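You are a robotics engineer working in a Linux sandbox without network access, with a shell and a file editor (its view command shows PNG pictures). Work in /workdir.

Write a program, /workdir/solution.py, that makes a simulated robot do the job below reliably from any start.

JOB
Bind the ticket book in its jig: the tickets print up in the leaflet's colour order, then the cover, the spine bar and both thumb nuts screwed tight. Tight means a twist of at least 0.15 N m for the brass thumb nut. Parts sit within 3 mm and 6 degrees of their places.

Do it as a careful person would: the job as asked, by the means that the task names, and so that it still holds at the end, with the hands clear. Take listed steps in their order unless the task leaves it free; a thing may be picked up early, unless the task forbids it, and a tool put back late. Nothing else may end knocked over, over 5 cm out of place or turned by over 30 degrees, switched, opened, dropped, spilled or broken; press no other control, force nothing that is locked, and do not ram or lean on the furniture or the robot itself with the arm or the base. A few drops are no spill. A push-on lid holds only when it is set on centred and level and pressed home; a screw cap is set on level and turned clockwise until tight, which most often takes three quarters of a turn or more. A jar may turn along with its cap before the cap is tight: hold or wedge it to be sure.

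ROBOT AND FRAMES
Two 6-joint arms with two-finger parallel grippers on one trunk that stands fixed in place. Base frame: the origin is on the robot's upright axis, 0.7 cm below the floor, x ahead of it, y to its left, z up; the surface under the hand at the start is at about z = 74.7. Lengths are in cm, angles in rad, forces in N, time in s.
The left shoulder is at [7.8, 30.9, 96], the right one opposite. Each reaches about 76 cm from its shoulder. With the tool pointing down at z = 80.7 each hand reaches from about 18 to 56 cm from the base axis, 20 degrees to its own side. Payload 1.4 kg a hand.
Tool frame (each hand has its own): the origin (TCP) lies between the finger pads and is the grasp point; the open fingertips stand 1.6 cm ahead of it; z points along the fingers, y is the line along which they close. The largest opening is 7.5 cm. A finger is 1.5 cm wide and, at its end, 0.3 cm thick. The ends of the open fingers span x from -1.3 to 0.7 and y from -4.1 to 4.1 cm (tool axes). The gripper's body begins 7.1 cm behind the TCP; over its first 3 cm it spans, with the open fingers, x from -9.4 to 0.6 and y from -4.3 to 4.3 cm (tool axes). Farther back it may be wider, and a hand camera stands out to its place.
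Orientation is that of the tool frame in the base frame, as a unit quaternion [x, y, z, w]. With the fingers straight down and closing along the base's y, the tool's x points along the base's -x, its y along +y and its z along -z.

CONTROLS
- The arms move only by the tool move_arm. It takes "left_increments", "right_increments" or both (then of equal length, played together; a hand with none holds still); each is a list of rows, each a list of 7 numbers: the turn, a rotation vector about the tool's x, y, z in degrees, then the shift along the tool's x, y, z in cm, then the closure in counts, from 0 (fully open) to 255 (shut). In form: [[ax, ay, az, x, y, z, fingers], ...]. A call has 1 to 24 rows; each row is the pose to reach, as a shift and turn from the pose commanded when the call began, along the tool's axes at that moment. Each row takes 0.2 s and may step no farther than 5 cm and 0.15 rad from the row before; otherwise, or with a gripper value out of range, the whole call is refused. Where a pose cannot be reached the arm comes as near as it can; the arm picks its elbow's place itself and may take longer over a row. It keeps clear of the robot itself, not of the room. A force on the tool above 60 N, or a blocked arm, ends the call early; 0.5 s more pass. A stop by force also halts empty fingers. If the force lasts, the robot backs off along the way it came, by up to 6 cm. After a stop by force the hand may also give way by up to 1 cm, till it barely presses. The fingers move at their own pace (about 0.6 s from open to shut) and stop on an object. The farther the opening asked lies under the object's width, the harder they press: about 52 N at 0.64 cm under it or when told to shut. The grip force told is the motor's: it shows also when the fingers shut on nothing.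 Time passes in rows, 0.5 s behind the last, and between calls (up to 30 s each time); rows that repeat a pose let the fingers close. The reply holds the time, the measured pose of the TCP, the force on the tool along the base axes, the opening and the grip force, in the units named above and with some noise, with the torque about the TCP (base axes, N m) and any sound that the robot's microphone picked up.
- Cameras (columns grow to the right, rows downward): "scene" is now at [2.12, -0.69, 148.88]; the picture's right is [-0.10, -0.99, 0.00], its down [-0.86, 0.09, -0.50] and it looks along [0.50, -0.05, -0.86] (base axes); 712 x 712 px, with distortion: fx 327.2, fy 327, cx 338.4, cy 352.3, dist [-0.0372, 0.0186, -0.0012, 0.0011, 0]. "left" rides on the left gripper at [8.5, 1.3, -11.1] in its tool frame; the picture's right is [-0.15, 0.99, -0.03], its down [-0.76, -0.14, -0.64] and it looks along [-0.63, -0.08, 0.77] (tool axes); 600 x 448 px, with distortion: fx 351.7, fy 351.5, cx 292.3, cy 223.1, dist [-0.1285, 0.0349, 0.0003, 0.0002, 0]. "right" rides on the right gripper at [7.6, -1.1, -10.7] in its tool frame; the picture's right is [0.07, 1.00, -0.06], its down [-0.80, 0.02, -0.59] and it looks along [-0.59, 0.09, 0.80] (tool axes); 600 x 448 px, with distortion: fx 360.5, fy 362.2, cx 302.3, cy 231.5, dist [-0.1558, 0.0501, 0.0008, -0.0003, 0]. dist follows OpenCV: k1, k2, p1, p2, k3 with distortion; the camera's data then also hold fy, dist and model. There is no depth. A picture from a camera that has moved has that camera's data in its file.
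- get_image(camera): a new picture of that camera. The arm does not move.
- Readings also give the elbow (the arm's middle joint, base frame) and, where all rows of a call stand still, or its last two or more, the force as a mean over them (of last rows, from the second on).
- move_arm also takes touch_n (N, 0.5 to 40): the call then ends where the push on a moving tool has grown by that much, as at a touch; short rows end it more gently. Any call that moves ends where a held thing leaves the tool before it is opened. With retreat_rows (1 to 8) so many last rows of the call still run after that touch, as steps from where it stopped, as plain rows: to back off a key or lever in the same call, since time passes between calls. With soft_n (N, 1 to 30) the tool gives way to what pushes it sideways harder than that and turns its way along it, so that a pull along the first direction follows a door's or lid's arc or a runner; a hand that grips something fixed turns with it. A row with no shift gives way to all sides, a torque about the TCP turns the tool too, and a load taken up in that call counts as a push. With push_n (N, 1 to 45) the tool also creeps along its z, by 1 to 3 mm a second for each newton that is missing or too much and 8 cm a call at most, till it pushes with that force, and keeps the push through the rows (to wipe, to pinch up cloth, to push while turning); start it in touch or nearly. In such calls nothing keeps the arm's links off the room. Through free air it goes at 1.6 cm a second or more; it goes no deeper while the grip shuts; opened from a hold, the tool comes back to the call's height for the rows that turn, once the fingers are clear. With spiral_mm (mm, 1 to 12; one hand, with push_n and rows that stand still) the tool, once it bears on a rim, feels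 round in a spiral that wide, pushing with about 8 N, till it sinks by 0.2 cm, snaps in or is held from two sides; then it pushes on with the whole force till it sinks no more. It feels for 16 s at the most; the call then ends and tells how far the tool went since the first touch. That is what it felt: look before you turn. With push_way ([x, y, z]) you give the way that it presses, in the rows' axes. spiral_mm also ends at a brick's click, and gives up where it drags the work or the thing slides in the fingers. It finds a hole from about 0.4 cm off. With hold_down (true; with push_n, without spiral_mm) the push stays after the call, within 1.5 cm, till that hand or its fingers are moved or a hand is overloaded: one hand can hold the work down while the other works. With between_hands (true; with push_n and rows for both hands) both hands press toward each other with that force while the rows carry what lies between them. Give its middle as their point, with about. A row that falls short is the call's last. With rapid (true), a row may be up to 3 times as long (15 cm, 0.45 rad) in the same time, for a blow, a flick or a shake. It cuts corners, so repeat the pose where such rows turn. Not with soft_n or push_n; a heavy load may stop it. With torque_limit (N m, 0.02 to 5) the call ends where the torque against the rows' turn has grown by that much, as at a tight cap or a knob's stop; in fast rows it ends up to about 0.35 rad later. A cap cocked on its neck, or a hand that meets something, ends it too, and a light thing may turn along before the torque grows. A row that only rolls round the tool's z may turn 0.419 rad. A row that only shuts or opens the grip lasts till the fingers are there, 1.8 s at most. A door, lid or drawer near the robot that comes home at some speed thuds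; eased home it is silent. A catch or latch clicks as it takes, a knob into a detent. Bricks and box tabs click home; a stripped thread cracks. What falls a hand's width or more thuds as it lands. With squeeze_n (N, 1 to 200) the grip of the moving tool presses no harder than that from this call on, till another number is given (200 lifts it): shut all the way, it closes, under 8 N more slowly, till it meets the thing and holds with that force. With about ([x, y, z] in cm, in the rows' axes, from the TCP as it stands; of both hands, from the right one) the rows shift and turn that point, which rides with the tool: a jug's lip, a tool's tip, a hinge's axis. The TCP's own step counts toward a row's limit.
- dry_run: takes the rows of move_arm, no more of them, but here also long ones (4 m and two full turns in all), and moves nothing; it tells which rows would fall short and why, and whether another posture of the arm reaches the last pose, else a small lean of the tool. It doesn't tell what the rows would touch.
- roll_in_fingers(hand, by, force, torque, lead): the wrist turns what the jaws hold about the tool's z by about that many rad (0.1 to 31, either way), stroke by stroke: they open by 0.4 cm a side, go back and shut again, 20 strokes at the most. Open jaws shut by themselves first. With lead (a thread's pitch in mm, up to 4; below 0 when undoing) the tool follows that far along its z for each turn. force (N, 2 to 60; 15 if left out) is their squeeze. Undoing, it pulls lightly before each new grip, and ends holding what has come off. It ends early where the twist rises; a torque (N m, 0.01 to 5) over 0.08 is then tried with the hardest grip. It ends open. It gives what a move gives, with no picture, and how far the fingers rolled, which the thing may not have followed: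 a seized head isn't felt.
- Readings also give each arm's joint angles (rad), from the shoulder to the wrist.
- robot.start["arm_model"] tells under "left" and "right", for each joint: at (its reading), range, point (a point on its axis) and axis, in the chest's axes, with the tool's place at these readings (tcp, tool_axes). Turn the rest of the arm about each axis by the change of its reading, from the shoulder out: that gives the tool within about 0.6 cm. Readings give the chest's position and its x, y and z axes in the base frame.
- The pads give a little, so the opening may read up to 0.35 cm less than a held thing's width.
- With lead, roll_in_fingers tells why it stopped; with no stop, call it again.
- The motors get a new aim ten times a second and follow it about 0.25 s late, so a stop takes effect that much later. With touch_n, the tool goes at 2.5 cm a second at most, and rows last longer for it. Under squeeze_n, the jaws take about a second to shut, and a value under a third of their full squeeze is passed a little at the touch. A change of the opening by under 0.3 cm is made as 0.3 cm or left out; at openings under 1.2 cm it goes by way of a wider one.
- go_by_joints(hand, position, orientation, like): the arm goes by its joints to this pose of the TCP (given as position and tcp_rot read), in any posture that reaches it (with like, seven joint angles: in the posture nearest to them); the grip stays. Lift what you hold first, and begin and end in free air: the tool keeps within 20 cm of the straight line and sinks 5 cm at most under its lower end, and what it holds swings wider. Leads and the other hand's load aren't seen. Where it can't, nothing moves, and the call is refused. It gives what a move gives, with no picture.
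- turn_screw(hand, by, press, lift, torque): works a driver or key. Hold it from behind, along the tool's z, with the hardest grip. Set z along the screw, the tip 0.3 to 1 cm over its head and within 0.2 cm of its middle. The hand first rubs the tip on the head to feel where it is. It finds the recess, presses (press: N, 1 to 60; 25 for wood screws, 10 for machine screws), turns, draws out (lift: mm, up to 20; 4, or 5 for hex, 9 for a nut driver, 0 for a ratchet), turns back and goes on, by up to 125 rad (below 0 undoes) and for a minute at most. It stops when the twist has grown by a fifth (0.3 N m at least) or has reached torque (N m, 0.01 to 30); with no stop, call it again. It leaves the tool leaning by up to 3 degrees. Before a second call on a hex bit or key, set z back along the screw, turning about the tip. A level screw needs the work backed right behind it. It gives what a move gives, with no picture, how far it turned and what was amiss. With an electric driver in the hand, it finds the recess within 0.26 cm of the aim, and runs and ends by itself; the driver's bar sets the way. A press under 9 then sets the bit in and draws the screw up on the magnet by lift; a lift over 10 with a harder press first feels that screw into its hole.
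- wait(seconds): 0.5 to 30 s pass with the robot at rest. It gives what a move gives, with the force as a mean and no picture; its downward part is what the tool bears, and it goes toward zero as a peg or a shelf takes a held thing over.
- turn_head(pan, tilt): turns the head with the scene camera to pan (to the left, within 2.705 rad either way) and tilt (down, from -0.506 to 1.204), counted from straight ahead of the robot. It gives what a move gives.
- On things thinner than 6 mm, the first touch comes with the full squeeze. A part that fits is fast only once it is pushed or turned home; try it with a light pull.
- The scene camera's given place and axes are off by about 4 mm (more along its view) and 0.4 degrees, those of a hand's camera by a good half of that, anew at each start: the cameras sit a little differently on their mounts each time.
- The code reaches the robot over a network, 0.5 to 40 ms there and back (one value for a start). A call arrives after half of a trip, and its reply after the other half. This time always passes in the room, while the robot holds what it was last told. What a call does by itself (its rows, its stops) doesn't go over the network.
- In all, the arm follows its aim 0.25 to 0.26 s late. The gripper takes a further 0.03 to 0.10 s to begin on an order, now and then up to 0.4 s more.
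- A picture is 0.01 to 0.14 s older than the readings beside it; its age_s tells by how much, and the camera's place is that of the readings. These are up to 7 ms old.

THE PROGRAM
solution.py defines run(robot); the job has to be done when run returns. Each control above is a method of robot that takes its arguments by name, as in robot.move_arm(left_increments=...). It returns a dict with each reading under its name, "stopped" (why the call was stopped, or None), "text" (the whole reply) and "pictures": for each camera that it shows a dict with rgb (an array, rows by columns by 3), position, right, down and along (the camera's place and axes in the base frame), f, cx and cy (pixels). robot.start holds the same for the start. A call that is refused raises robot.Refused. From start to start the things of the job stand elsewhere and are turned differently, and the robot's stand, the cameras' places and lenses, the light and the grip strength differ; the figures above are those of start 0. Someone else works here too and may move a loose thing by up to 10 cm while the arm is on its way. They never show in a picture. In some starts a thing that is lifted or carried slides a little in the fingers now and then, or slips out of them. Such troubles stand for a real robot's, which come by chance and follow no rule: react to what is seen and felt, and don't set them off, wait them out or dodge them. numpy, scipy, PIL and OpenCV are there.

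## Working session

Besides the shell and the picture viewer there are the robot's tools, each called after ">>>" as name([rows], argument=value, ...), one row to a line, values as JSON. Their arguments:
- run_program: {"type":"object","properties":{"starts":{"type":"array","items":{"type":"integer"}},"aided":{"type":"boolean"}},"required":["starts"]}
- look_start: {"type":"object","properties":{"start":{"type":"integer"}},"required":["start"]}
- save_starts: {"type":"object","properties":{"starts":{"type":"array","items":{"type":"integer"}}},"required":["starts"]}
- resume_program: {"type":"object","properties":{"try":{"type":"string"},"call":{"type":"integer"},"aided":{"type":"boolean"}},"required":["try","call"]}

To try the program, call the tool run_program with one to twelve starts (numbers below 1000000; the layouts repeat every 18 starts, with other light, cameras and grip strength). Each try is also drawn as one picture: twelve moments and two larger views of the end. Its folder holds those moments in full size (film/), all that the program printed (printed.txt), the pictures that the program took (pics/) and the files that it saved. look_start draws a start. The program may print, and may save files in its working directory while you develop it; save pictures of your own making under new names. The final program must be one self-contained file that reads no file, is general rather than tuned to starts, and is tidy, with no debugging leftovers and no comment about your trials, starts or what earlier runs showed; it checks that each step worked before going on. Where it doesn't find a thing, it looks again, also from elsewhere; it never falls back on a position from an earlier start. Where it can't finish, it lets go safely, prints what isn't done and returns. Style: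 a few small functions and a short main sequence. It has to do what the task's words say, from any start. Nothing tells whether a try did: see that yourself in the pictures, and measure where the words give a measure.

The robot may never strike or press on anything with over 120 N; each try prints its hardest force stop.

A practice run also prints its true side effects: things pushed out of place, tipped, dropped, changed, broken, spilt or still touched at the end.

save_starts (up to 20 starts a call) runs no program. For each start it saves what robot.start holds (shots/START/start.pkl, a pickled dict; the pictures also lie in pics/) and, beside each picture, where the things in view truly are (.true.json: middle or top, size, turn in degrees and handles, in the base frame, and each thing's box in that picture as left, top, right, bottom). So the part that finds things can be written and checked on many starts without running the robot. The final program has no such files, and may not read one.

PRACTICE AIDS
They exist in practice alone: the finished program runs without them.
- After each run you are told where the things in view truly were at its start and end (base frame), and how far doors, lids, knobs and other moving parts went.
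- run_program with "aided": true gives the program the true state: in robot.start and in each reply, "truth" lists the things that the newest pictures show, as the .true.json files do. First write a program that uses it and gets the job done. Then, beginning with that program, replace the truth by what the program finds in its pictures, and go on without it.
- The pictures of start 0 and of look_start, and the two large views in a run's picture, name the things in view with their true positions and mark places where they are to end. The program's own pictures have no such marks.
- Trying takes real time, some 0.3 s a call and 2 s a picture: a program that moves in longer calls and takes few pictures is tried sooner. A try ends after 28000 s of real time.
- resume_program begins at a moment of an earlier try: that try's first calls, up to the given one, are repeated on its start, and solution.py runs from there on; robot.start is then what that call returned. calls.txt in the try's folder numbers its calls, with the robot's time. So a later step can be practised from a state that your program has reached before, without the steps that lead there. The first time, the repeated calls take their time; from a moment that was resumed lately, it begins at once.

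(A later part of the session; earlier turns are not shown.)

```bash
cd /workdir; ls; ls src my; wc -l src/*; cat src/00_const.py src/10_camera.py
```

```text
my
pics
runs
shots
solution.py
src
start0
my:
a.png
all0.png
all1.png
all2.png
b.png
base0.py
base1.py
const0.py
dev.py
devlib.py
e1.py
e2.py
e3.py
e4.py
e5.py
exp.sh
kin.py
last.sh
ld.py
m.png
mont.py
plot.py
t1.py
t10.py
t11.py
t12.py
t13.py
t14.py
t15.py
t16.py
t17.py
t18.py
t19.py
t2.py
t20.py
t3.py
t4.py
t5.py
t6.py
t7.py
t8.py
t9.py

src:
00_const.py
10_camera.py
20_grid.py
30_kin.py
40_board.py
50_parts.py
55_find.py
60_arm.py
70_bench.py
80_plan.py
   49 src/00_const.py
  112 src/10_camera.py
  124 src/20_grid.py
   43 src/30_kin.py
   49 src/40_board.py
  124 src/50_parts.py
  149 src/55_find.py
  271 src/60_arm.py
  136 src/70_bench.py
  124 src/80_plan.py
 1181 total
"""Binds the ticket book: the tickets in the leaflet's order, the cover, the spine bar and two thumb nuts.

The arms are soft and their readings are off, so each hand finds its true pose from the grid that is printed
on the board. Lengths are in cells of that grid (about a centimetre), unless they are marked as cm.
"""
from collections import namedtuple
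from itertools import product

import cv2
import numpy as np
from scipy.optimize import least_squares, linear_sum_assignment
from scipy.spatial.transform import Rotation as Rot

# The kit. Sizes: width, length, thickness, and how far the holes lie from the middle line.
BOARD = np.array([32.0, 80.0])
BOARD_HEIGHT = 75.0  # cm; a first guess, which the calibration replaces
POSTS = np.array([[6.9, -3.6, 4.17], [6.9, 3.6, 4.17]])
JIG_WALL, BACK_TOP, RAIL_TOP, TABLE_TOP = 1.5, 1.1, 0.8, -1.0
SIZES = {"ticket": (5.2, 11.8, 0.2, 1.9), "cover": (5.4, 12.0, 0.25, 1.9),
         "bar": (1.4, 11.0, 0.8, 0.0), "nut": (1.8, 1.8, 1.0, 0.0)}
HOLE_RADIUS, NOTCH_X = 0.27, -0.65

# Hue (degrees) and saturation, taken against the grey of the board.
TICKETS = {"blue": (-157, 0.48), "green": (126, 0.38), "orange": (34, 0.8), "pink": (-17, 0.26),
           "purple": (-75, 0.32), "red": (-3, 0.76), "yellow": (52, 0.73)}
COLOURS = {**TICKETS, "cover": (34, 0.43), "bar": (22, 0.42), "nut": (45, 0.8)}

# The robot, in cm and rad. Joints: swing, shoulder, elbow, wrist pitch, wrist yaw, roll.
DOWN = np.diag([-1.0, 1.0, -1.0])
ARM_BASE = np.array([6.0, 30.0, 96.0])
ARM_LINKS = np.array([[2, 0, 0], [0, 0, 26.4], [24.5, 0, 6], [0, 0, -7.4], [0, 0, 0], [-4.4, 0, -16.63]])
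JOINT_RANGE = np.array([[-1.5, -1.4, -1.15, -3.0, -1.4, -2.03], [1.5, 2.0, 1.4, -0.06, 1.4, 2.03]])
SAG = np.array([0, 0, 0, 0.0008, 0, 0])
FRICTION = np.array([0.006, 0.018, 0.015, 0.011, 0.012, 0.01])
KICKS = np.array([[0.013, 0.04, 0.031, 0.016, 0.021, 0.021], [0.014, 0.033, 0.021, 0.014, 0.02, 0.021]])
KICK_GAIN = np.array([1.8, 1.5, 1.3, 2.0, 2.1, 2.0])
FINGER = np.array([[-5.6, 0, -6.0], [-4.06, 0, -3.5], [-1.86, 0, 0], [-0.53, 0, 1.5], [0.54, 0, 1.5],
                   [0.54, 0.31, 1.5], [0.6, 0.47, 0], [0.6, 1.02, -2], [0.6, 2.3, -5], [0.6, 2.7, -7.2]])
HAND = np.array([[x, side * y, z] for side in (1, -1)
                 for x, y, z in ((-9.4, 4.3, -7.1), (0.6, 6, -7.1), (6.5, 3.5, -8.5), (10.8, 3.5, -11))])

# Working figures. A slack bounds the three shifts and the three turns of a pose.
TRAVEL_HEIGHT = 8.5
SURVEY = [(-10, 28, 14, -50, 0), (5, 26, 9, 10, -10), (-9, 8, 11, 20, 5), (4, 1, 12, 45, 0), (5, -1, 8.5, 90, -10)]
SURPRISE = np.repeat([1.6, 0.07], 3)
ROUGH = np.array([0.3, 0.3, 0.3, 0.03, 0.03, 0.04])
CLOSE = np.array([0.14, 0.14, 0.11, 0.014, 0.014, 0.02])
LEANS = (5, -5, 15, -12, 25, -19, -25, -31)
SQUEEZE = 15  # N


# ---------------------------------------------------------------- poses and pictures

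def turn(axis, degrees):
    return cv2.Rodrigues(np.eye(3)["xyz".index(axis)] * np.radians(degrees))[0]


def frame(rotation=np.eye(3), origin=(0, 0, 0)):
    pose = np.eye(4)
    pose[:3, :3], pose[:3, 3] = rotation, origin
    return pose


def inverse(pose):
    return frame(pose[:3, :3].T, -pose[:3, :3].T @ pose[:3, 3])


def apply(pose, points):
    return np.asarray(points, float) @ pose[:3, :3].T + pose[:3, 3]


def nudged(pose, twist):
    """The pose shifted by twist[:3] and turned about its own origin by twist[3:]."""
    return frame(Rot.from_rotvec(twist[3:]).as_matrix() @ pose[:3, :3], pose[:3, 3] + twist[:3])


def shifted(pose, x=0.0, y=0.0, z=0.0):
    return frame(pose[:3, :3], pose[:3, 3] + [x, y, z])


def yaw_of(pose):
    return np.degrees(np.arctan2(-pose[0, 1], pose[1, 1]))


def tilt_of(pose):
    return np.degrees(np.arccos(min(abs(pose[2, 2]), 1)))


def twist_between(start, goal):
    return np.r_[goal[:3, 3] - start[:3, 3], Rot.from_matrix(goal[:3, :3] @ start[:3, :3].T).as_rotvec()]


def unit(vectors):
    return vectors / np.maximum(np.linalg.norm(vectors, axis=-1, keepdims=True), 1e-9)


def blur(image, sigma):
    return cv2.GaussianBlur(image, (0, 0), sigma)


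def sample(image, pixels):
    """Interpolated values of an image at an array of pixels."""
    x = np.clip(pixels[..., 0], 0, image.shape[1] - 1.001)
    y = np.clip(pixels[..., 1], 0, image.shape[0] - 1.001)
    col, row = x.astype(int), y.astype(int)
    a, b = (x - col, y - row) if image.ndim == 2 else ((x - col)[..., None], (y - row)[..., None])
    return ((image[row, col] * (1 - a) + image[row, col + 1] * a) * (1 - b)
            + (image[row + 1, col] * (1 - a) + image[row + 1, col + 1] * a) * b)


class View:
    """A picture with its lens; `read` is the camera's pose as told, `pose` the one to project with."""

    def __init__(self, picture):
        self.rgb = np.ascontiguousarray(picture["rgb"])
        self.log = np.log(self.rgb.astype(np.float32) + 8)
        self.lens = np.array([[picture["f"], 0, picture["cx"]],
                              [0, picture.get("fy", picture["f"]), picture["cy"]], [0, 0, 1.0]])
        self.dist = np.array(picture.get("dist", np.zeros(5)), float)
        axes = np.array([picture["right"], picture["down"], picture["along"]], float).T
        self.read = frame(Rot.from_matrix(axes).as_matrix(), picture["position"])
        self.pose = self.read
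        self.free = np.ones(self.rgb.shape[:2], bool)

    def project(self, points):
        local = apply(inverse(self.pose), points)
        x, y = np.moveaxis(np.clip(local[..., :2] / np.maximum(local[..., 2:], 1e-3), -3, 3), -1, 0)
        k1, k2, p1, p2, k3 = self.dist
        r = np.minimum(x * x + y * y, 3.0)
        bent = np.stack([x * k + 2 * p1 * x * y + p2 * (r + 2 * x * x),
                         y * k + p1 * (r + 2 * y * y) + 2 * p2 * x * y], -1)
        return bent * self.lens.diagonal()[:2] + self.lens[:2, 2]

    def rays(self, pixels):
        """Unit rays through pixels, in the camera's own axes."""
        flat = cv2.undistortPointsIter(np.asarray(pixels, float).reshape(-1, 1, 2), self.lens, self.dist,
                                       None, None, (cv2.TERM_CRITERIA_COUNT, 12, 0))[:, 0]
        return unit(np.c_[flat, np.ones(len(flat))])

    def on_level(self, pixels, height):
        rays = self.rays(pixels) @ self.pose[:3, :3].T
        return self.pose[:3, 3] + rays * (height - self.pose[2, 3]) / np.minimum(rays[:, 2:], -1e-3)

    def sees(self, pixels, margin=2):
        rows, cols = self.free.shape
        inside = np.all((pixels >= margin) & (pixels <= [cols - 1 - margin, rows - 1 - margin]), -1)
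        return inside & self.free[np.clip(pixels[..., 1], 0, rows - 1).astype(int),
                                  np.clip(pixels[..., 0], 0, cols - 1).astype(int)]

    def from_above(self, image, centre, reach, step, height):
        """An image redrawn as a map of a level plane; also its points and which of them are seen."""
        axes = [c + np.arange(-round(r / step), round(r / step) + 1) * step for c, r in zip(centre, reach)]
        xs, ys = np.meshgrid(*axes, indexing="ij")
        points = np.stack([xs, ys, np.full_like(xs, height)], -1)
        pixels = self.project(points)
        return cv2.remap(image, pixels.astype(np.float32), None, cv2.INTER_LINEAR), points, self.sees(pixels)


def chroma(log_rgb):
    return log_rgb - log_rgb.mean(-1, keepdims=True)
```

```bash
cd /workdir; cat src/20_grid.py src/30_kin.py
```

```text
# ---------------------------------------------------------------- a hand camera's pose from the board's grid

def board_pixels(view):
    """Which pixels show the bare board, and the board's colour."""
    rows, cols = view.free.shape
    coarse = np.stack(np.meshgrid(np.arange(4, cols, 8), np.arange(4, rows, 8)), -1).reshape(-1, 2)
    spots = view.on_level(coarse, 0)
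    coarse = coarse[np.all(abs(spots[:, :2]) < BOARD / 2, 1) & view.sees(coarse)]
    if len(coarse) < 100:
        return np.zeros((rows, cols), bool), np.zeros(3)
    smooth = blur(view.log, 2.0)
    colours = smooth[coarse[:, 1], coarse[:, 0]]
    tints = chroma(colours)
    near = np.linalg.norm(tints[::5, None] - tints, axis=2) < 0.06
    colour = np.median(colours[near[near.sum(1).argmax()]], 0)
    bare = (np.linalg.norm(chroma(smooth - colour), axis=2) < 0.14) & view.free
    return cv2.erode(bare.astype(np.uint8), np.ones((5, 5))) > 0, colour


def line_points(view, bare):
    """Points on thin bright lines: their pixels, the lines' directions there and their strengths."""
    grey = blur(view.log.mean(2), 1.2)
    gx, gy = cv2.Sobel(grey, -1, 1, 0) / 8, cv2.Sobel(grey, -1, 0, 1) / 8
    xx, xy, yy = (cv2.Sobel(grey, -1, *order) / 4 for order in ((2, 0), (1, 1), (0, 2)))
    angle = 0.5 * np.arctan2(-2 * xy, yy - xx)
    bend = np.hypot((xx - yy) / 2, xy) - (xx + yy) / 2
    offset = (gx * np.cos(angle) + gy * np.sin(angle)) / np.maximum(bend, 1e-6)
    a, b, c = (blur(product * bare, 2.5) for product in (gx * gx - gy * gy, 2 * gx * gy, gx * gx + gy * gy))
    across = 0.5 * np.arctan2(b, a)
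    good = bare & (abs(offset) < 0.55) & (np.hypot(a, b) > 0.45 * c) & (np.cos(2 * (angle - across)) > 0.8)
    good[:4] = good[-4:] = good[:, :4] = good[:, -4:] = False
    row, col = np.nonzero(good & (bend > 2.0 * np.median(abs(bend[bare]))))
    angle, across = angle[row, col], across[row, col]
    pixels = np.c_[col, row] + offset[row, col, None] * np.c_[np.cos(angle), np.sin(angle)]
    return pixels, np.c_[-np.sin(across), np.cos(across)], bend[row, col]


def grid_rotation(rotation, normals):
    """Turns the camera till the lines run along the board's axes; tells which coordinate each line marks."""
    for width in (0.2, 0.15, 0.1, 0.1, 0.07, 0.07, 0.05, 0.05, 0.05):
        turned = normals @ rotation.T
        marks = abs(turned[:, :2]).argmax(1)
        along = np.eye(3)[1 - marks]
        error = (turned * along).sum(1)
        weight = 1 / (1 + (error / width) ** 2)
        step = np.linalg.lstsq(np.cross(turned, along) * weight[:, None], -error * weight, rcond=None)[0]
        rotation = Rot.from_rotvec(step).as_matrix() @ rotation
    return rotation, marks, abs(error) < 0.15


def grid_offsets(pose, rays, marks):
    """For each line point: its place on the board, its angle off the nearest line, that angle's gradient."""
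    rays = rays @ pose[:3, :3].T
    spots = pose[:3, 3] - rays * pose[2, 3] / rays[:, 2:]
    across, along = np.eye(3)[marks], np.eye(3)[1 - marks]
    to_line = spots + across * (np.round(spots) - spots) - pose[:3, 3]
    normals = unit(np.cross(to_line, along))
    gradient = np.c_[normals / np.linalg.norm(to_line, axis=1, keepdims=True), np.cross(rays, normals)]
    return spots, (normals * rays).sum(1), gradient


def grid_phase(pose, rays, marks):
    """The camera's height and its place within a cell, from the richest patch of lines."""
    rays = rays @ pose[:3, :3].T
    slopes = -rays[:, :2] / rays[:, 2:]
    near = np.linalg.norm(slopes[::25, None] - slopes, axis=2) * pose[2, 3] < 6
    richest = np.minimum(near @ (marks * 1.0), near @ (1.0 - marks)).argmax()
    heights = pose[2, 3] * np.linspace(0.8, 1.25, 180)
    waves = np.array([np.exp(2j * np.pi * np.outer(heights, slopes[near[richest] & (marks == k), k])).sum(1)
                      for k in (0, 1)])
    best = abs(waves).sum(0).argmax()
    place = -np.angle(waves[:, best]) / (2 * np.pi)
    place += np.round(pose[:2, 3] - place)
    distance = np.linalg.norm(slopes - slopes[25 * richest], axis=1) * heights[best]
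    return frame(pose[:3, :3], [*place, heights[best]]), distance


def heavy_line_scores(spots, marks, strength):
    """For each axis, how well each of the five possible shifts puts the heavy lines where they are printed."""
    scores = np.zeros((2, 5))
    for k in (0, 1):
        index, level = np.round(spots[marks == k, k]).astype(int), np.log(strength[marks == k])
        for shift in range(5):
            heavy = (index + shift) % 5 == 0
            scores[k, shift] = (level[heavy] - level.mean()).sum() / (heavy.sum() + 20)
    return scores


def locate_on_grid(view, doubt):
    """Corrects view.pose, a guess good to about `doubt` cells, by the grid; tells whether that worked."""
    view.bare, view.board_colour = board_pixels(view)
    if view.bare.sum() < 5000:
        return False
    pixels, ways, strength = line_points(view, view.bare)
    if len(pixels) < 300:
        return False
    rays = view.rays(pixels)
    steep = rays @ view.pose[2, :3] < -0.5
    if steep.sum() < 300:
        return False
    normals = unit(np.cross(rays, view.rays(pixels + ways)))[steep]
    rotation, marks, aligned = grid_rotation(view.pose[:3, :3], normals)
    rays, marks, strength = rays[steep][aligned], marks[aligned], strength[steep][aligned]
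    if min(marks.sum(), (1 - marks).sum()) < 60:
        return False
    pose, distance = grid_phase(frame(rotation, view.pose[:3, 3]), rays, marks)
    for radius, width in ((6, 2), (6, 1.5), (8, 1.5), (11, 1.5), (15, 1.5), (20, 1), (40, 1), (40, 0.7), (40, 0.7)):
        spots, error, gradient = grid_offsets(pose, rays, marks)
        weight = (distance < radius) / (1 + (error * view.lens[0, 0] / width) ** 2)
        pose = nudged(pose, np.linalg.lstsq(gradient * weight[:, None], -error * weight, rcond=None)[0])
    hits = abs(error) * view.lens[0, 0] < 0.8
    view.debug = dict(n=len(hits), frac=hits.mean(), spots=spots, marks=marks, strength=strength, hits=hits)  # DEV
    if hits.mean() < 0.85 or min(marks[hits].sum(), (1 - marks[hits]).sum()) < 50:
        return False
    scores = heavy_line_scores(spots[hits], marks[hits], strength[hits])
    view.debug["scores"] = scores  # DEV
    shifts = np.arange(-3, 4)
    for k in (0, 1):
        cost = ((pose[k, 3] + shifts - view.pose[k, 3]) / doubt) ** 2 - 40 * scores[k, shifts % 5]
        pose[k, 3] += shifts[cost.argmin()]
    view.pose = pose
    return True


# ---------------------------------------------------------------- the arms' geometry

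def forward(side, q, with_jacobian=False):
    """The tool's pose for the joint angles q: swing, shoulder, elbow, wrist pitch, wrist yaw, roll."""
    rotation, point, columns = np.eye(3), ARM_BASE * [1, side, 1], []
    for angle, axis, link in zip(q, (2, 1, 1, 1, 0, 2), ARM_LINKS):
        columns.append((point, rotation[:, axis]))
        rotation = rotation @ cv2.Rodrigues(np.eye(3)[axis] * angle)[0]
        point = point + rotation @ link
    pose = frame(rotation @ DOWN, point)
    if not with_jacobian:
        return pose
    points, axes = np.array(columns).transpose(1, 0, 2)
    return pose, np.c_[np.cross(axes, point - points), axes].T


def backward(side, pose):
    """Joint angles for a tool pose, and how many cm of reach are left there."""
    rotation = pose[:3, :3] @ DOWN
    wrist = pose[:3, 3] - rotation @ ARM_LINKS[5] - ARM_BASE * [1, side, 1]
    swing = np.arctan2(wrist[1], wrist[0])
    rest = cv2.Rodrigues(np.array([0, 0, -swing]))[0] @ rotation
    pitch, yaw, roll = np.arctan2(rest[0, 2], rest[2, 2]), -np.arcsin(rest[1, 2]), np.arctan2(*rest[1, :2])
    out = np.hypot(*wrist[:2]) - ARM_LINKS[0, 0] - ARM_LINKS[3, 2] * np.sin(pitch)
    up = wrist[2] - ARM_LINKS[3, 2] * np.cos(pitch)
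    upper, fore, span = ARM_LINKS[1, 2], np.linalg.norm(ARM_LINKS[2]), np.hypot(out, up)
    bend = np.arccos(np.clip((span ** 2 - upper ** 2 - fore ** 2) / (2 * upper * fore), -1, 1))
    shoulder = np.arctan2(out, up) - np.arctan2(fore * np.sin(bend), upper + fore * np.cos(bend))
    elbow = bend - np.arctan2(ARM_LINKS[2, 0], ARM_LINKS[2, 2])
    return np.array([swing, shoulder, elbow, pitch - shoulder - elbow, yaw, roll]), upper + fore - span


def read_joints(reply, hand, side):
    """The joint readings, sharpened by the finer readings of the tool's pose."""
    told = reply[hand + "_joint angles"]
    q = (np.delete(told, 2) - np.array([0, 0, 1, 1, 1, 0]) * np.pi / 2) * [-side, 1, 1, 1, side, side]
    pose, jacobian = forward(side, q, True)
    read = frame(Rot.from_quat(reply[hand + "_tcp_rot"]).as_matrix(), reply[hand + "_position"])
    weight = np.array([0.06, 0.06, 0.06, 0.8, 0.8, 0.8])
    system = np.r_[jacobian * weight[:, None], np.eye(6)]
    return q + np.linalg.lstsq(system, np.r_[twist_between(pose, read) * weight, np.zeros(6)], rcond=None)[0]
```

```bash
cd /workdir; cat src/40_board.py src/50_parts.py src/55_find.py
```

```text
# ---------------------------------------------------------------- the board

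class Board:
    """The board's frame, counted in cells of its grid: x away from the robot, y to the left, z up from its top."""

    def __init__(self, x, y, z, yaw, cell):
        self.values = np.array([x, y, z, yaw, cell])
        self.pose, self.cell = frame(turn("z", yaw), (x, y, z)), cell

    def from_base(self, pose):
        local = inverse(self.pose) @ pose
        return frame(local[:3, :3], local[:3, 3] / self.cell)

    def to_base(self, pose):
        return self.pose @ frame(pose[:3, :3], pose[:3, 3] * self.cell)


def best_on_lattice(score, centre, reach, counts, rounds):
    """The best of a lattice of candidates, which is laid ever finer round the best so far."""
    centre, reach, counts = np.array(centre, float), np.array(reach, float), np.array(counts)
    for _ in range(rounds):
        axes = [c + r * np.linspace(-1, 1, n) for c, r, n in zip(centre, reach, counts)]
        lattice = np.stack(np.meshgrid(*axes), -1).reshape(-1, len(axes))
        scores = np.concatenate([score(batch) for batch in np.array_split(lattice, len(lattice) // 2000 + 1)])
        centre, reach, counts = lattice[scores.argmax()], 2.6 * reach / np.maximum(counts - 1, 5), np.minimum(counts, 7)
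    return centre, scores.max()


def find_board(view):
    """Finds the grey board on the wooden table in a scene picture, or None."""
    view.pose = view.read
    warmth, _, _ = view.from_above(view.log[..., 0] - view.log[..., 2], (50, 0), (60, 100), 0.25, BOARD_HEIGHT)
    t = np.linspace(-0.95, 0.95, 12)
    rim = np.concatenate([np.c_[np.full(12, s), t][:, ::flip] for flip in (1, -1) for s in (1, -1)])
    outward = np.trunc(rim) @ [1, 1j]
    rim = rim * BOARD / 2 @ [1, 1j]

    def contrast(candidates, gap):
        x, y, yaw, cell = candidates.T[..., None]
        outer, inner = (4 * (x + 10 + 1j * (y + 100) + np.exp(1j * np.radians(yaw)) * (rim * cell + g * outward))
                        for g in (gap, -gap))
        outer, inner = (sample(warmth, np.stack([z.imag, z.real], -1)) for z in (outer, inner))
        return np.clip(outer - inner, -0.1, 0.45).mean(1)

    rough, _ = best_on_lattice(lambda c: contrast(c, 2.2), (45, 0, 0, 0.96), (18, 26, 24, 0.04), (19, 27, 17, 3), 2)
    (x, y, yaw, cell), score = best_on_lattice(lambda c: contrast(c, 0.5), rough, (1.6, 2, 2, 0.04), (9,) * 4, 3)
    return Board(x, y, BOARD_HEIGHT, yaw, cell) if score > 0.15 else None


# ---------------------------------------------------------------- finding parts in pictures

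class Part:
    """A part of the book. Its frame lies in the middle of its top face, y along it, x toward its holes."""

    def __init__(self, name, posts, level):
        self.name, self.kind, self.posts, self.level = name, name if name in SIZES else "ticket", posts, level
        self.width, self.length, self.thick, hole_x = SIZES[self.kind]
        self.is_card = self.kind in ("ticket", "cover")
        self.holes = posts - posts.mean(0) + [hole_x, 0, 0]
        self.home = frame(origin=[*(posts[0] - self.holes[0])[:2], level + self.thick])
        self.pose = None
        along = np.linspace(-1, 1, 28) * (self.length / 2 - 0.4)
        across = [x for x in np.linspace(-1, 1, 14) * (self.width / 2 - 0.3)
                  if self.kind != "ticket" or abs(x - NOTCH_X) > 0.75]
        rim = np.array([p for s in (1, -1) for p in [[s * self.width / 2, y, 0] for y in along]
                        + [[x, s * self.length / 2, 0] for x in across]])
        outward = np.trunc(rim / [self.width, self.length, 1] * 2.001)
        self.rim = np.concatenate([rim] + [hole + circle(16) * HOLE_RADIUS for hole in self.holes])
        self.outward = np.concatenate([outward] + [-circle(16)] * len(self.holes))
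        self.on_hole = np.arange(len(self.rim)) >= len(rim)
        self.plain = np.array([[hole_x, y, 0] for y in along if abs(abs(y) - POSTS[1, 1]) > 0.6])

    def distance(self, points):
        """How far points, given in the part's frame, lie outside its outline."""
        if self.kind == "nut":
            return np.hypot(points[..., 0], points[..., 1]) - self.width / 2
        return np.maximum(abs(points[..., 0]) - self.width / 2, abs(points[..., 1]) - self.length / 2)

    def twins(self, pose):
        """The poses that come to the same for this part."""
        step = 360 if self.is_card else 20 if self.kind == "nut" and tilt_of(pose) < 1 else 180
        return [pose @ frame(turn("z", angle)) for angle in range(0, 360, step)]


def circle(count):
    angles = np.linspace(0, 2 * np.pi, count, endpoint=False)
    return np.c_[np.cos(angles), np.sin(angles), 0 * angles]


def describe_colour(relative):
    """Hue (degrees), saturation and brightness of log colours taken relative to a grey."""
    a, b = relative @ np.array([2, -1, -1]) / 6 ** 0.5, relative @ np.array([0, 1, -1]) / 2 ** 0.5
    return np.stack([np.degrees(np.arctan2(b, a)), np.hypot(a, b), relative.mean(-1)], -1)


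def colour_gap(colours, wanted):
    hue = (colours[..., 0] - wanted[0] + 180) % 360 - 180
    saturation = np.log((colours[..., 1] + 0.02) / wanted[1])
    return np.hypot(hue / (8 + 2.5 / wanted[1]), saturation / 0.45)


def ramp(values, low, high):
    return np.clip((values - low) / (high - low), 0, 1)


def silhouette(view, part, pose):
    """The points of a part's outline as this camera sees it, and how sharply each can be told."""
    eye = apply(inverse(pose), view.pose[:3, 3])
    foot = part.rim - [0, 0, part.thick]
    side = np.linalg.norm(np.cross(unit(part.rim - eye), unit(foot - eye)), axis=1) * view.lens[0, 0]
    side *= np.maximum((unit((eye - part.rim) * [1, 1, 0]) * part.outward).sum(1), 0) * ~part.on_hole
    if part.thick > 0.5:
        return np.where(side[:, None] > 0, foot, part.rim), np.where(side > 0, 0.5, 1.0)
    return part.rim, 1 / (1 + (side / 1.5) ** 2)


def find_edges(view, part, pose, points, reach):
    """Looks across each outline point for the place where the part's colour ends."""
    pixels = view.project(apply(pose, points))
    along = unit(view.project(apply(pose, points + 0.01 * np.cross(part.outward, [0, 0, 1]))) - pixels)
    normals = np.c_[along[:, 1], -along[:, 0]]
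    steps = np.arange(-reach - 3, reach + 3.1, 0.5)
    lines = pixels[:, None] + steps[:, None] * normals[:, None]
    profile = np.mean([sample(view.rgb, lines + shift * along[:, None]) for shift in (-1, 0, 1)], 0)
    plain = view.project(apply(pose, part.plain))
    plain = plain[view.sees(plain)] if view.sees(plain).any() else plain
    off = np.log(profile + 8) - np.median(sample(view.log, plain), 0)
    alike = 1 / (1 + (np.linalg.norm(chroma(off), axis=2) / 0.12) ** 2)
    change = np.linalg.norm(profile[:, 4:] - profile[:, :-4], axis=2)
    if part.thick > 0.5:
        tint_change = 150 * np.linalg.norm(chroma(off[:, 4:] - off[:, :-4]), axis=2)
        change = np.where(part.on_hole[:, None], change, np.hypot(0.3 * change, tint_change))
    ends = np.where(part.on_hole[:, None], 1.0, 1.15 - alike[:, 12:])
    merit = np.sqrt(change[:, 4:-4]) * alike[:, 1:-11] * ends / (1 + 0.5 * (steps[6:-6] / reach) ** 2)
    window = merit.argmax(1)[:, None] + np.arange(9)
    peak = np.take_along_axis(change, window, 1)
    mass = np.maximum(peak - 0.6 * peak.max(1, keepdims=True), 1e-6)
    found = pixels + normals * ((steps[2:-2][window] * mass).sum(1) / mass.sum(1))[:, None]
    inside = np.take_along_axis(alike, window[:, :1], 1)[:, 0]
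    return found, normals, view.sees(pixels, 4), ramp(peak.max(1), 5, 16) * ramp(inside, 0.1, 0.4)


def fit_part(view, part, guess, freedom, reaches=(9, 5, 3, 2)):
    """Fits a part's pose to a picture. `freedom` bounds each shift and turn along the part's own axes.

    Gives the pose and, for each outline point, 1 where it lies on an edge, 0 where not, NaN where hidden."""
    state, spread = np.zeros(7), np.r_[freedom, 0.3]

    def posed(values):
        return guess @ nudged(np.eye(4), values[:6])

    for reach in reaches:
        points, sharp = silhouette(view, part, posed(state))
        found, normals, seen, clear = find_edges(view, part, posed(state), points, reach)

        def misfit(values):
            return ((view.project(apply(posed(values), points)) - found) * normals).sum(1) + values[6]

        slopes = np.array([misfit(state + 1e-4 * e) - misfit(state) for e in np.eye(7)]).T * 1e4
        for width in (reach, reach / 2, reach / 3, reach / 4):
            error = misfit(state)
            weight = seen * clear * sharp / (1 + (error / width) ** 2)
            state += np.linalg.lstsq(np.r_[slopes * weight[:, None], np.diag(1 / spread)],
                                     -np.r_[error * weight, state / spread], rcond=None)[0]
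    view.fit = dict(found=found, error=misfit(state), weight=weight, bias=state[6])  # DEV
    return posed(state), np.where(seen, (abs(misfit(state)) * sharp < 1.0) & (clear > 0.3), np.nan)


def support(agreement):
    """The share of the visible outline points that lie on an edge; small where few are visible."""
    return np.nansum(agreement) / max(np.isfinite(agreement).sum(), 0.35 * len(agreement))


def brassiness(view):
    relative = blur(view.log, 0.7) - view.board_colour
    return (relative @ np.float32([0.55, 0.2, -0.75])).astype(np.float32)


def likeness(view, part):
    """How like the part each pixel is in colour."""
    if part.kind == "nut":
        return np.clip(brassiness(view), 0, 1.2)
    colours = describe_colour(blur(view.log, 0.8) - view.board_colour)
    dark = ramp(-colours[..., 2], -0.45, -0.1) if part.kind == "bar" else 1
    return (dark * ramp(-colour_gap(colours, COLOURS[part.name]), -1.9, -0.6)).astype(np.float32)


def sightings(view, part, heights=(0.7,), count=3, step=0.25):
    """The likeliest poses of a part in a picture, by its colour and outline, each with a score."""
    like, found = likeness(view, part), []
    span = np.arange(-round((part.length / 2 + 1.5) / step), round((part.length / 2 + 1.5) / step) + 1) * step
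    patch = np.stack(np.meshgrid(span, span, [0], indexing="ij"), -1)[:, :, 0]
    for height in heights:
        values, points, seen = view.from_above(like, (0, 0), BOARD / 2 + 9, step, height)
        layers = np.dstack([values * seen, seen]).astype(np.float32)
        for yaw in range(0, 1 if part.kind == "nut" else 180, 10):
            local = patch @ turn("z", yaw)
            outside = part.distance(local)
            label = (part.kind == "cover") & np.all(abs(local) < [0.7, 3.8, 1], -1)
            inner, outer = (cv2.filter2D(layers, -1, zone / zone.sum(), borderType=cv2.BORDER_CONSTANT)
                            for zone in ((outside < -0.1) & ~label, (abs(outside - 0.7) < 0.35) | label))
            score = inner[..., 0] / np.maximum(inner[..., 1], 0.6) - outer[..., 0] / np.maximum(outer[..., 1], 0.1)
            for _ in range(count + 3):
                best = np.unravel_index(score.argmax(), score.shape)
                found.append((score[best], frame(turn("z", yaw), points[best])))
                cv2.circle(score, (int(best[1]), int(best[0])), int(2.5 / step), -1, -1)
    kept = []
    for score, pose in sorted(found, key=lambda item: -item[0]):
        apart = all(np.linalg.norm(pose[:2, 3] - other[:2, 3]) > 0.3 * part.length + 1 for _, other in kept)
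        if score > 0.12 and apart and not (part.kind == "nut" and near_a_post(view, pose[:3, 3])):
            kept.append((score, pose))
    return kept[:count]


def near_a_post(view, point):
    """Whether the line of sight to a point passes the top of a post, where brass is no loose nut."""
    eye = view.pose[:3, 3]
    return np.linalg.norm(np.cross(POSTS - eye, unit(point - eye)), axis=1).min() < 1.0


def looks_right(view, part, pose):
    """Whether the thing at a pose has this part's colour and, if it is the cover, its pale label."""
    middle = np.array([[x, y, 0] for x in (-1.6, -0.8, 0.1) for y in np.linspace(-3.8, 3.8, 20)])
    colours = []
    for points in (part.plain, middle):
        pixels = view.project(apply(pose, points))
        if view.sees(pixels).sum() < 4:
            return False
        colours.append(describe_colour(np.median(sample(view.log, pixels[view.sees(pixels)]), 0) - view.board_colour))
    gaps = {name: colour_gap(colours[0], COLOURS[name]) for name in (TICKETS if part.kind == "ticket" else [part.name])}
    labelled = colours[1][1] < 0.6 * colours[0][1] and colours[1][2] > colours[0][2] + 0.1
    view.colours = colours  # DEV
    return min(gaps, key=gaps.get) == part.name and gaps[part.name] < 2.5 and (
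        not part.is_card or labelled == (part.kind == "cover"))


def recognise(view, part, guess):
    """The pose of a card or the bar near a rough guess, or None where it isn't there."""
    fits = []
    for angle in (0, 180) if part.is_card else (0,):
        start = guess @ frame(turn("z", angle))
        pose, _ = fit_part(view, part, start, [1, 1, 0.3, 0.01, 0.01, 0.2], (16, 10))
        pose, agreement = fit_part(view, part, pose, [1, 1, 1, 0.2, 0.2 if part.is_card else 0.003, 0.2], (12, 7, 4, 2))
        fits.append((support(agreement) + 0.5 * support(agreement[part.on_hole]), support(agreement), pose))
    _, share, pose = max(fits, key=lambda fit: fit[0])
    view.fits = [(round(f[0], 2), round(f[1], 2)) for f in fits], pose  # DEV
    return pose if share > 0.55 and looks_right(view, part, pose) else None


def nut_outline(view, centres, axes):
    """For nuts with these middles and axes: pixels round each outline, and the way out there."""
    sight = unit(centres[0] - view.pose[:3, 3])
    across = unit(np.cross(sight, view.pose[:3, 1]))
    outward = circle(24) @ [across, np.cross(sight, across), sight]
    along = (axes @ outward.T)[..., None]
    points = (centres[:, None] + 0.77 * unit(outward - along * axes[:, None])
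              + 0.4 * np.tanh(12 * along) * axes[:, None] + 0.1 * outward)
    return view.project(points), view.project(centres[0] + outward) - view.project(centres[0])


def fit_nut(views, guess, reach, counts):
    """Fits a nut's middle, tilt and way of tilt to its outline; gives its pose and how clear the outline is."""
    images = [brassiness(view) for view in views]

    def clearness(candidates, gap):
        tilt, way = np.radians(candidates[:, 3:].T)
        axes, total = np.c_[np.sin(tilt) * np.sin(way), -np.sin(tilt) * np.cos(way), np.cos(tilt)], 0
        for view, image in zip(views, images):
            pixels, outward = nut_outline(view, candidates[:, :3], axes)
            fall = sample(image, pixels - gap * outward) - sample(image, pixels + gap * outward)
            total += np.tanh(fall / 0.35).mean(1) / len(views)
        return total

    tilt = np.degrees(np.arctan2(guess[2, 1], guess[2, 2]))
    values = np.r_[apply(guess, [0, 0, -0.5]), tilt, np.degrees(np.arctan2(guess[1, 0], guess[0, 0]))]
    values, _ = best_on_lattice(lambda c: clearness(c, 0.22), values, reach, counts, 2)
    values, score = best_on_lattice(lambda c: clearness(c, 0.09), values, np.minimum(reach, [0.15] * 3 + [12, 20]),
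                                    np.minimum(counts, 5), 3)
    return frame(turn("z", values[4]) @ turn("x", values[3]), values[:3]) @ frame(origin=[0, 0, 0.5]), score


# ---------------------------------------------------------------- the leaflet

def leaflet_pixels(view, stances, spots):
    """Pixels of spots on the leaflet (cm to the right and up) for stances: its foot, yaw and lean."""
    yaw, lean = np.radians(stances[:, 3:].T)
    right = np.c_[np.sin(yaw), -np.cos(yaw), 0 * yaw]
    up = np.c_[np.cos(yaw) * np.sin(lean), np.sin(yaw) * np.sin(lean), np.cos(lean)]
    return view.project(stances[:, None, :3] + spots[:, :1] * right[:, None] + spots[:, 1:] * up[:, None])


def read_leaflet(view, board):
    """The ticket colours in the order of the leaflet's panels, and its pose in the base frame; or None."""
    view.pose = view.read
    panels = np.array([[8.05 * (i % 5 - 2), 22.4 - 8.5 * (i // 5)] for i in range(1, 9)])
    steps = np.array([[-2, 0.4, -1, 2.3], [2, -0.4, 2, 1.6], [-2, -1.8, -2.5, -3.7], [2, -2.6, 4, -1],
                      [-2.3, 0.3, -4.1, 0.6], [2.2, -0.4, 3.9, 0.3]])
    drawings = np.array([[-8, 5, -11, 6], [0, 4, 3, 3], [-4, 4, -7, 1.5], [-4, 6, 0, 8.3], [6, 5, 3.3, 5],
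                         [18, 3, 20.4, 3], [18, 7, 17, 8.7], [-16, 21, -16, 24.5], [16.3, 14.4, 16.3, 16]])
    pairs = np.concatenate([np.tile(panel, 2) + steps for panel in panels] + [drawings] * 3)
    paper = blur(view.log, 0.7).min(2)

    def contrast(stances):
        inked, blank = (sample(paper, leaflet_pixels(view, stances, spots)) for spots in (pairs[:, :2], pairs[:, 2:]))
        return np.tanh((blank - inked) / 0.4).mean(1)

    start = [*board.to_base(frame(origin=(24, 0, 1)))[:3, 3], board.values[3], 33]
    stance, _ = best_on_lattice(contrast, start, (12, 26, 0, 24, 0), (21, 45, 1, 13, 1), 2)
    stance, score = best_on_lattice(contrast, stance, (1.5, 1, 2, 2, 6), (5,) * 5, 3)
    costs = []
    for panel in panels[:len(TICKETS)]:
        ticket, blank = (np.median(sample(view.log, leaflet_pixels(view, stance[None], panel + spots))[0], 0)
                         for spots in (np.linspace([-2, 0.5], [2, -0.3], 9), np.linspace([-2, 2.4], [2, 1.8], 9)))
        costs.append([colour_gap(describe_colour(ticket - blank), colour) for colour in TICKETS.values()])
        DEV.setdefault("leaf", []).append(describe_colour(ticket - blank))  # DEV
    dev("leaflet", stance, round(score, 2), np.min(costs, 1))  # DEV
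    panel, ticket = linear_sum_assignment(np.square(costs))
    if score < 0.7 or np.array(costs)[panel, ticket].max() > 2:
        return None
    return [list(TICKETS)[i] for i in ticket], frame(turn("z", stance[3]) @ turn("y", stance[4]), stance[:3])
```

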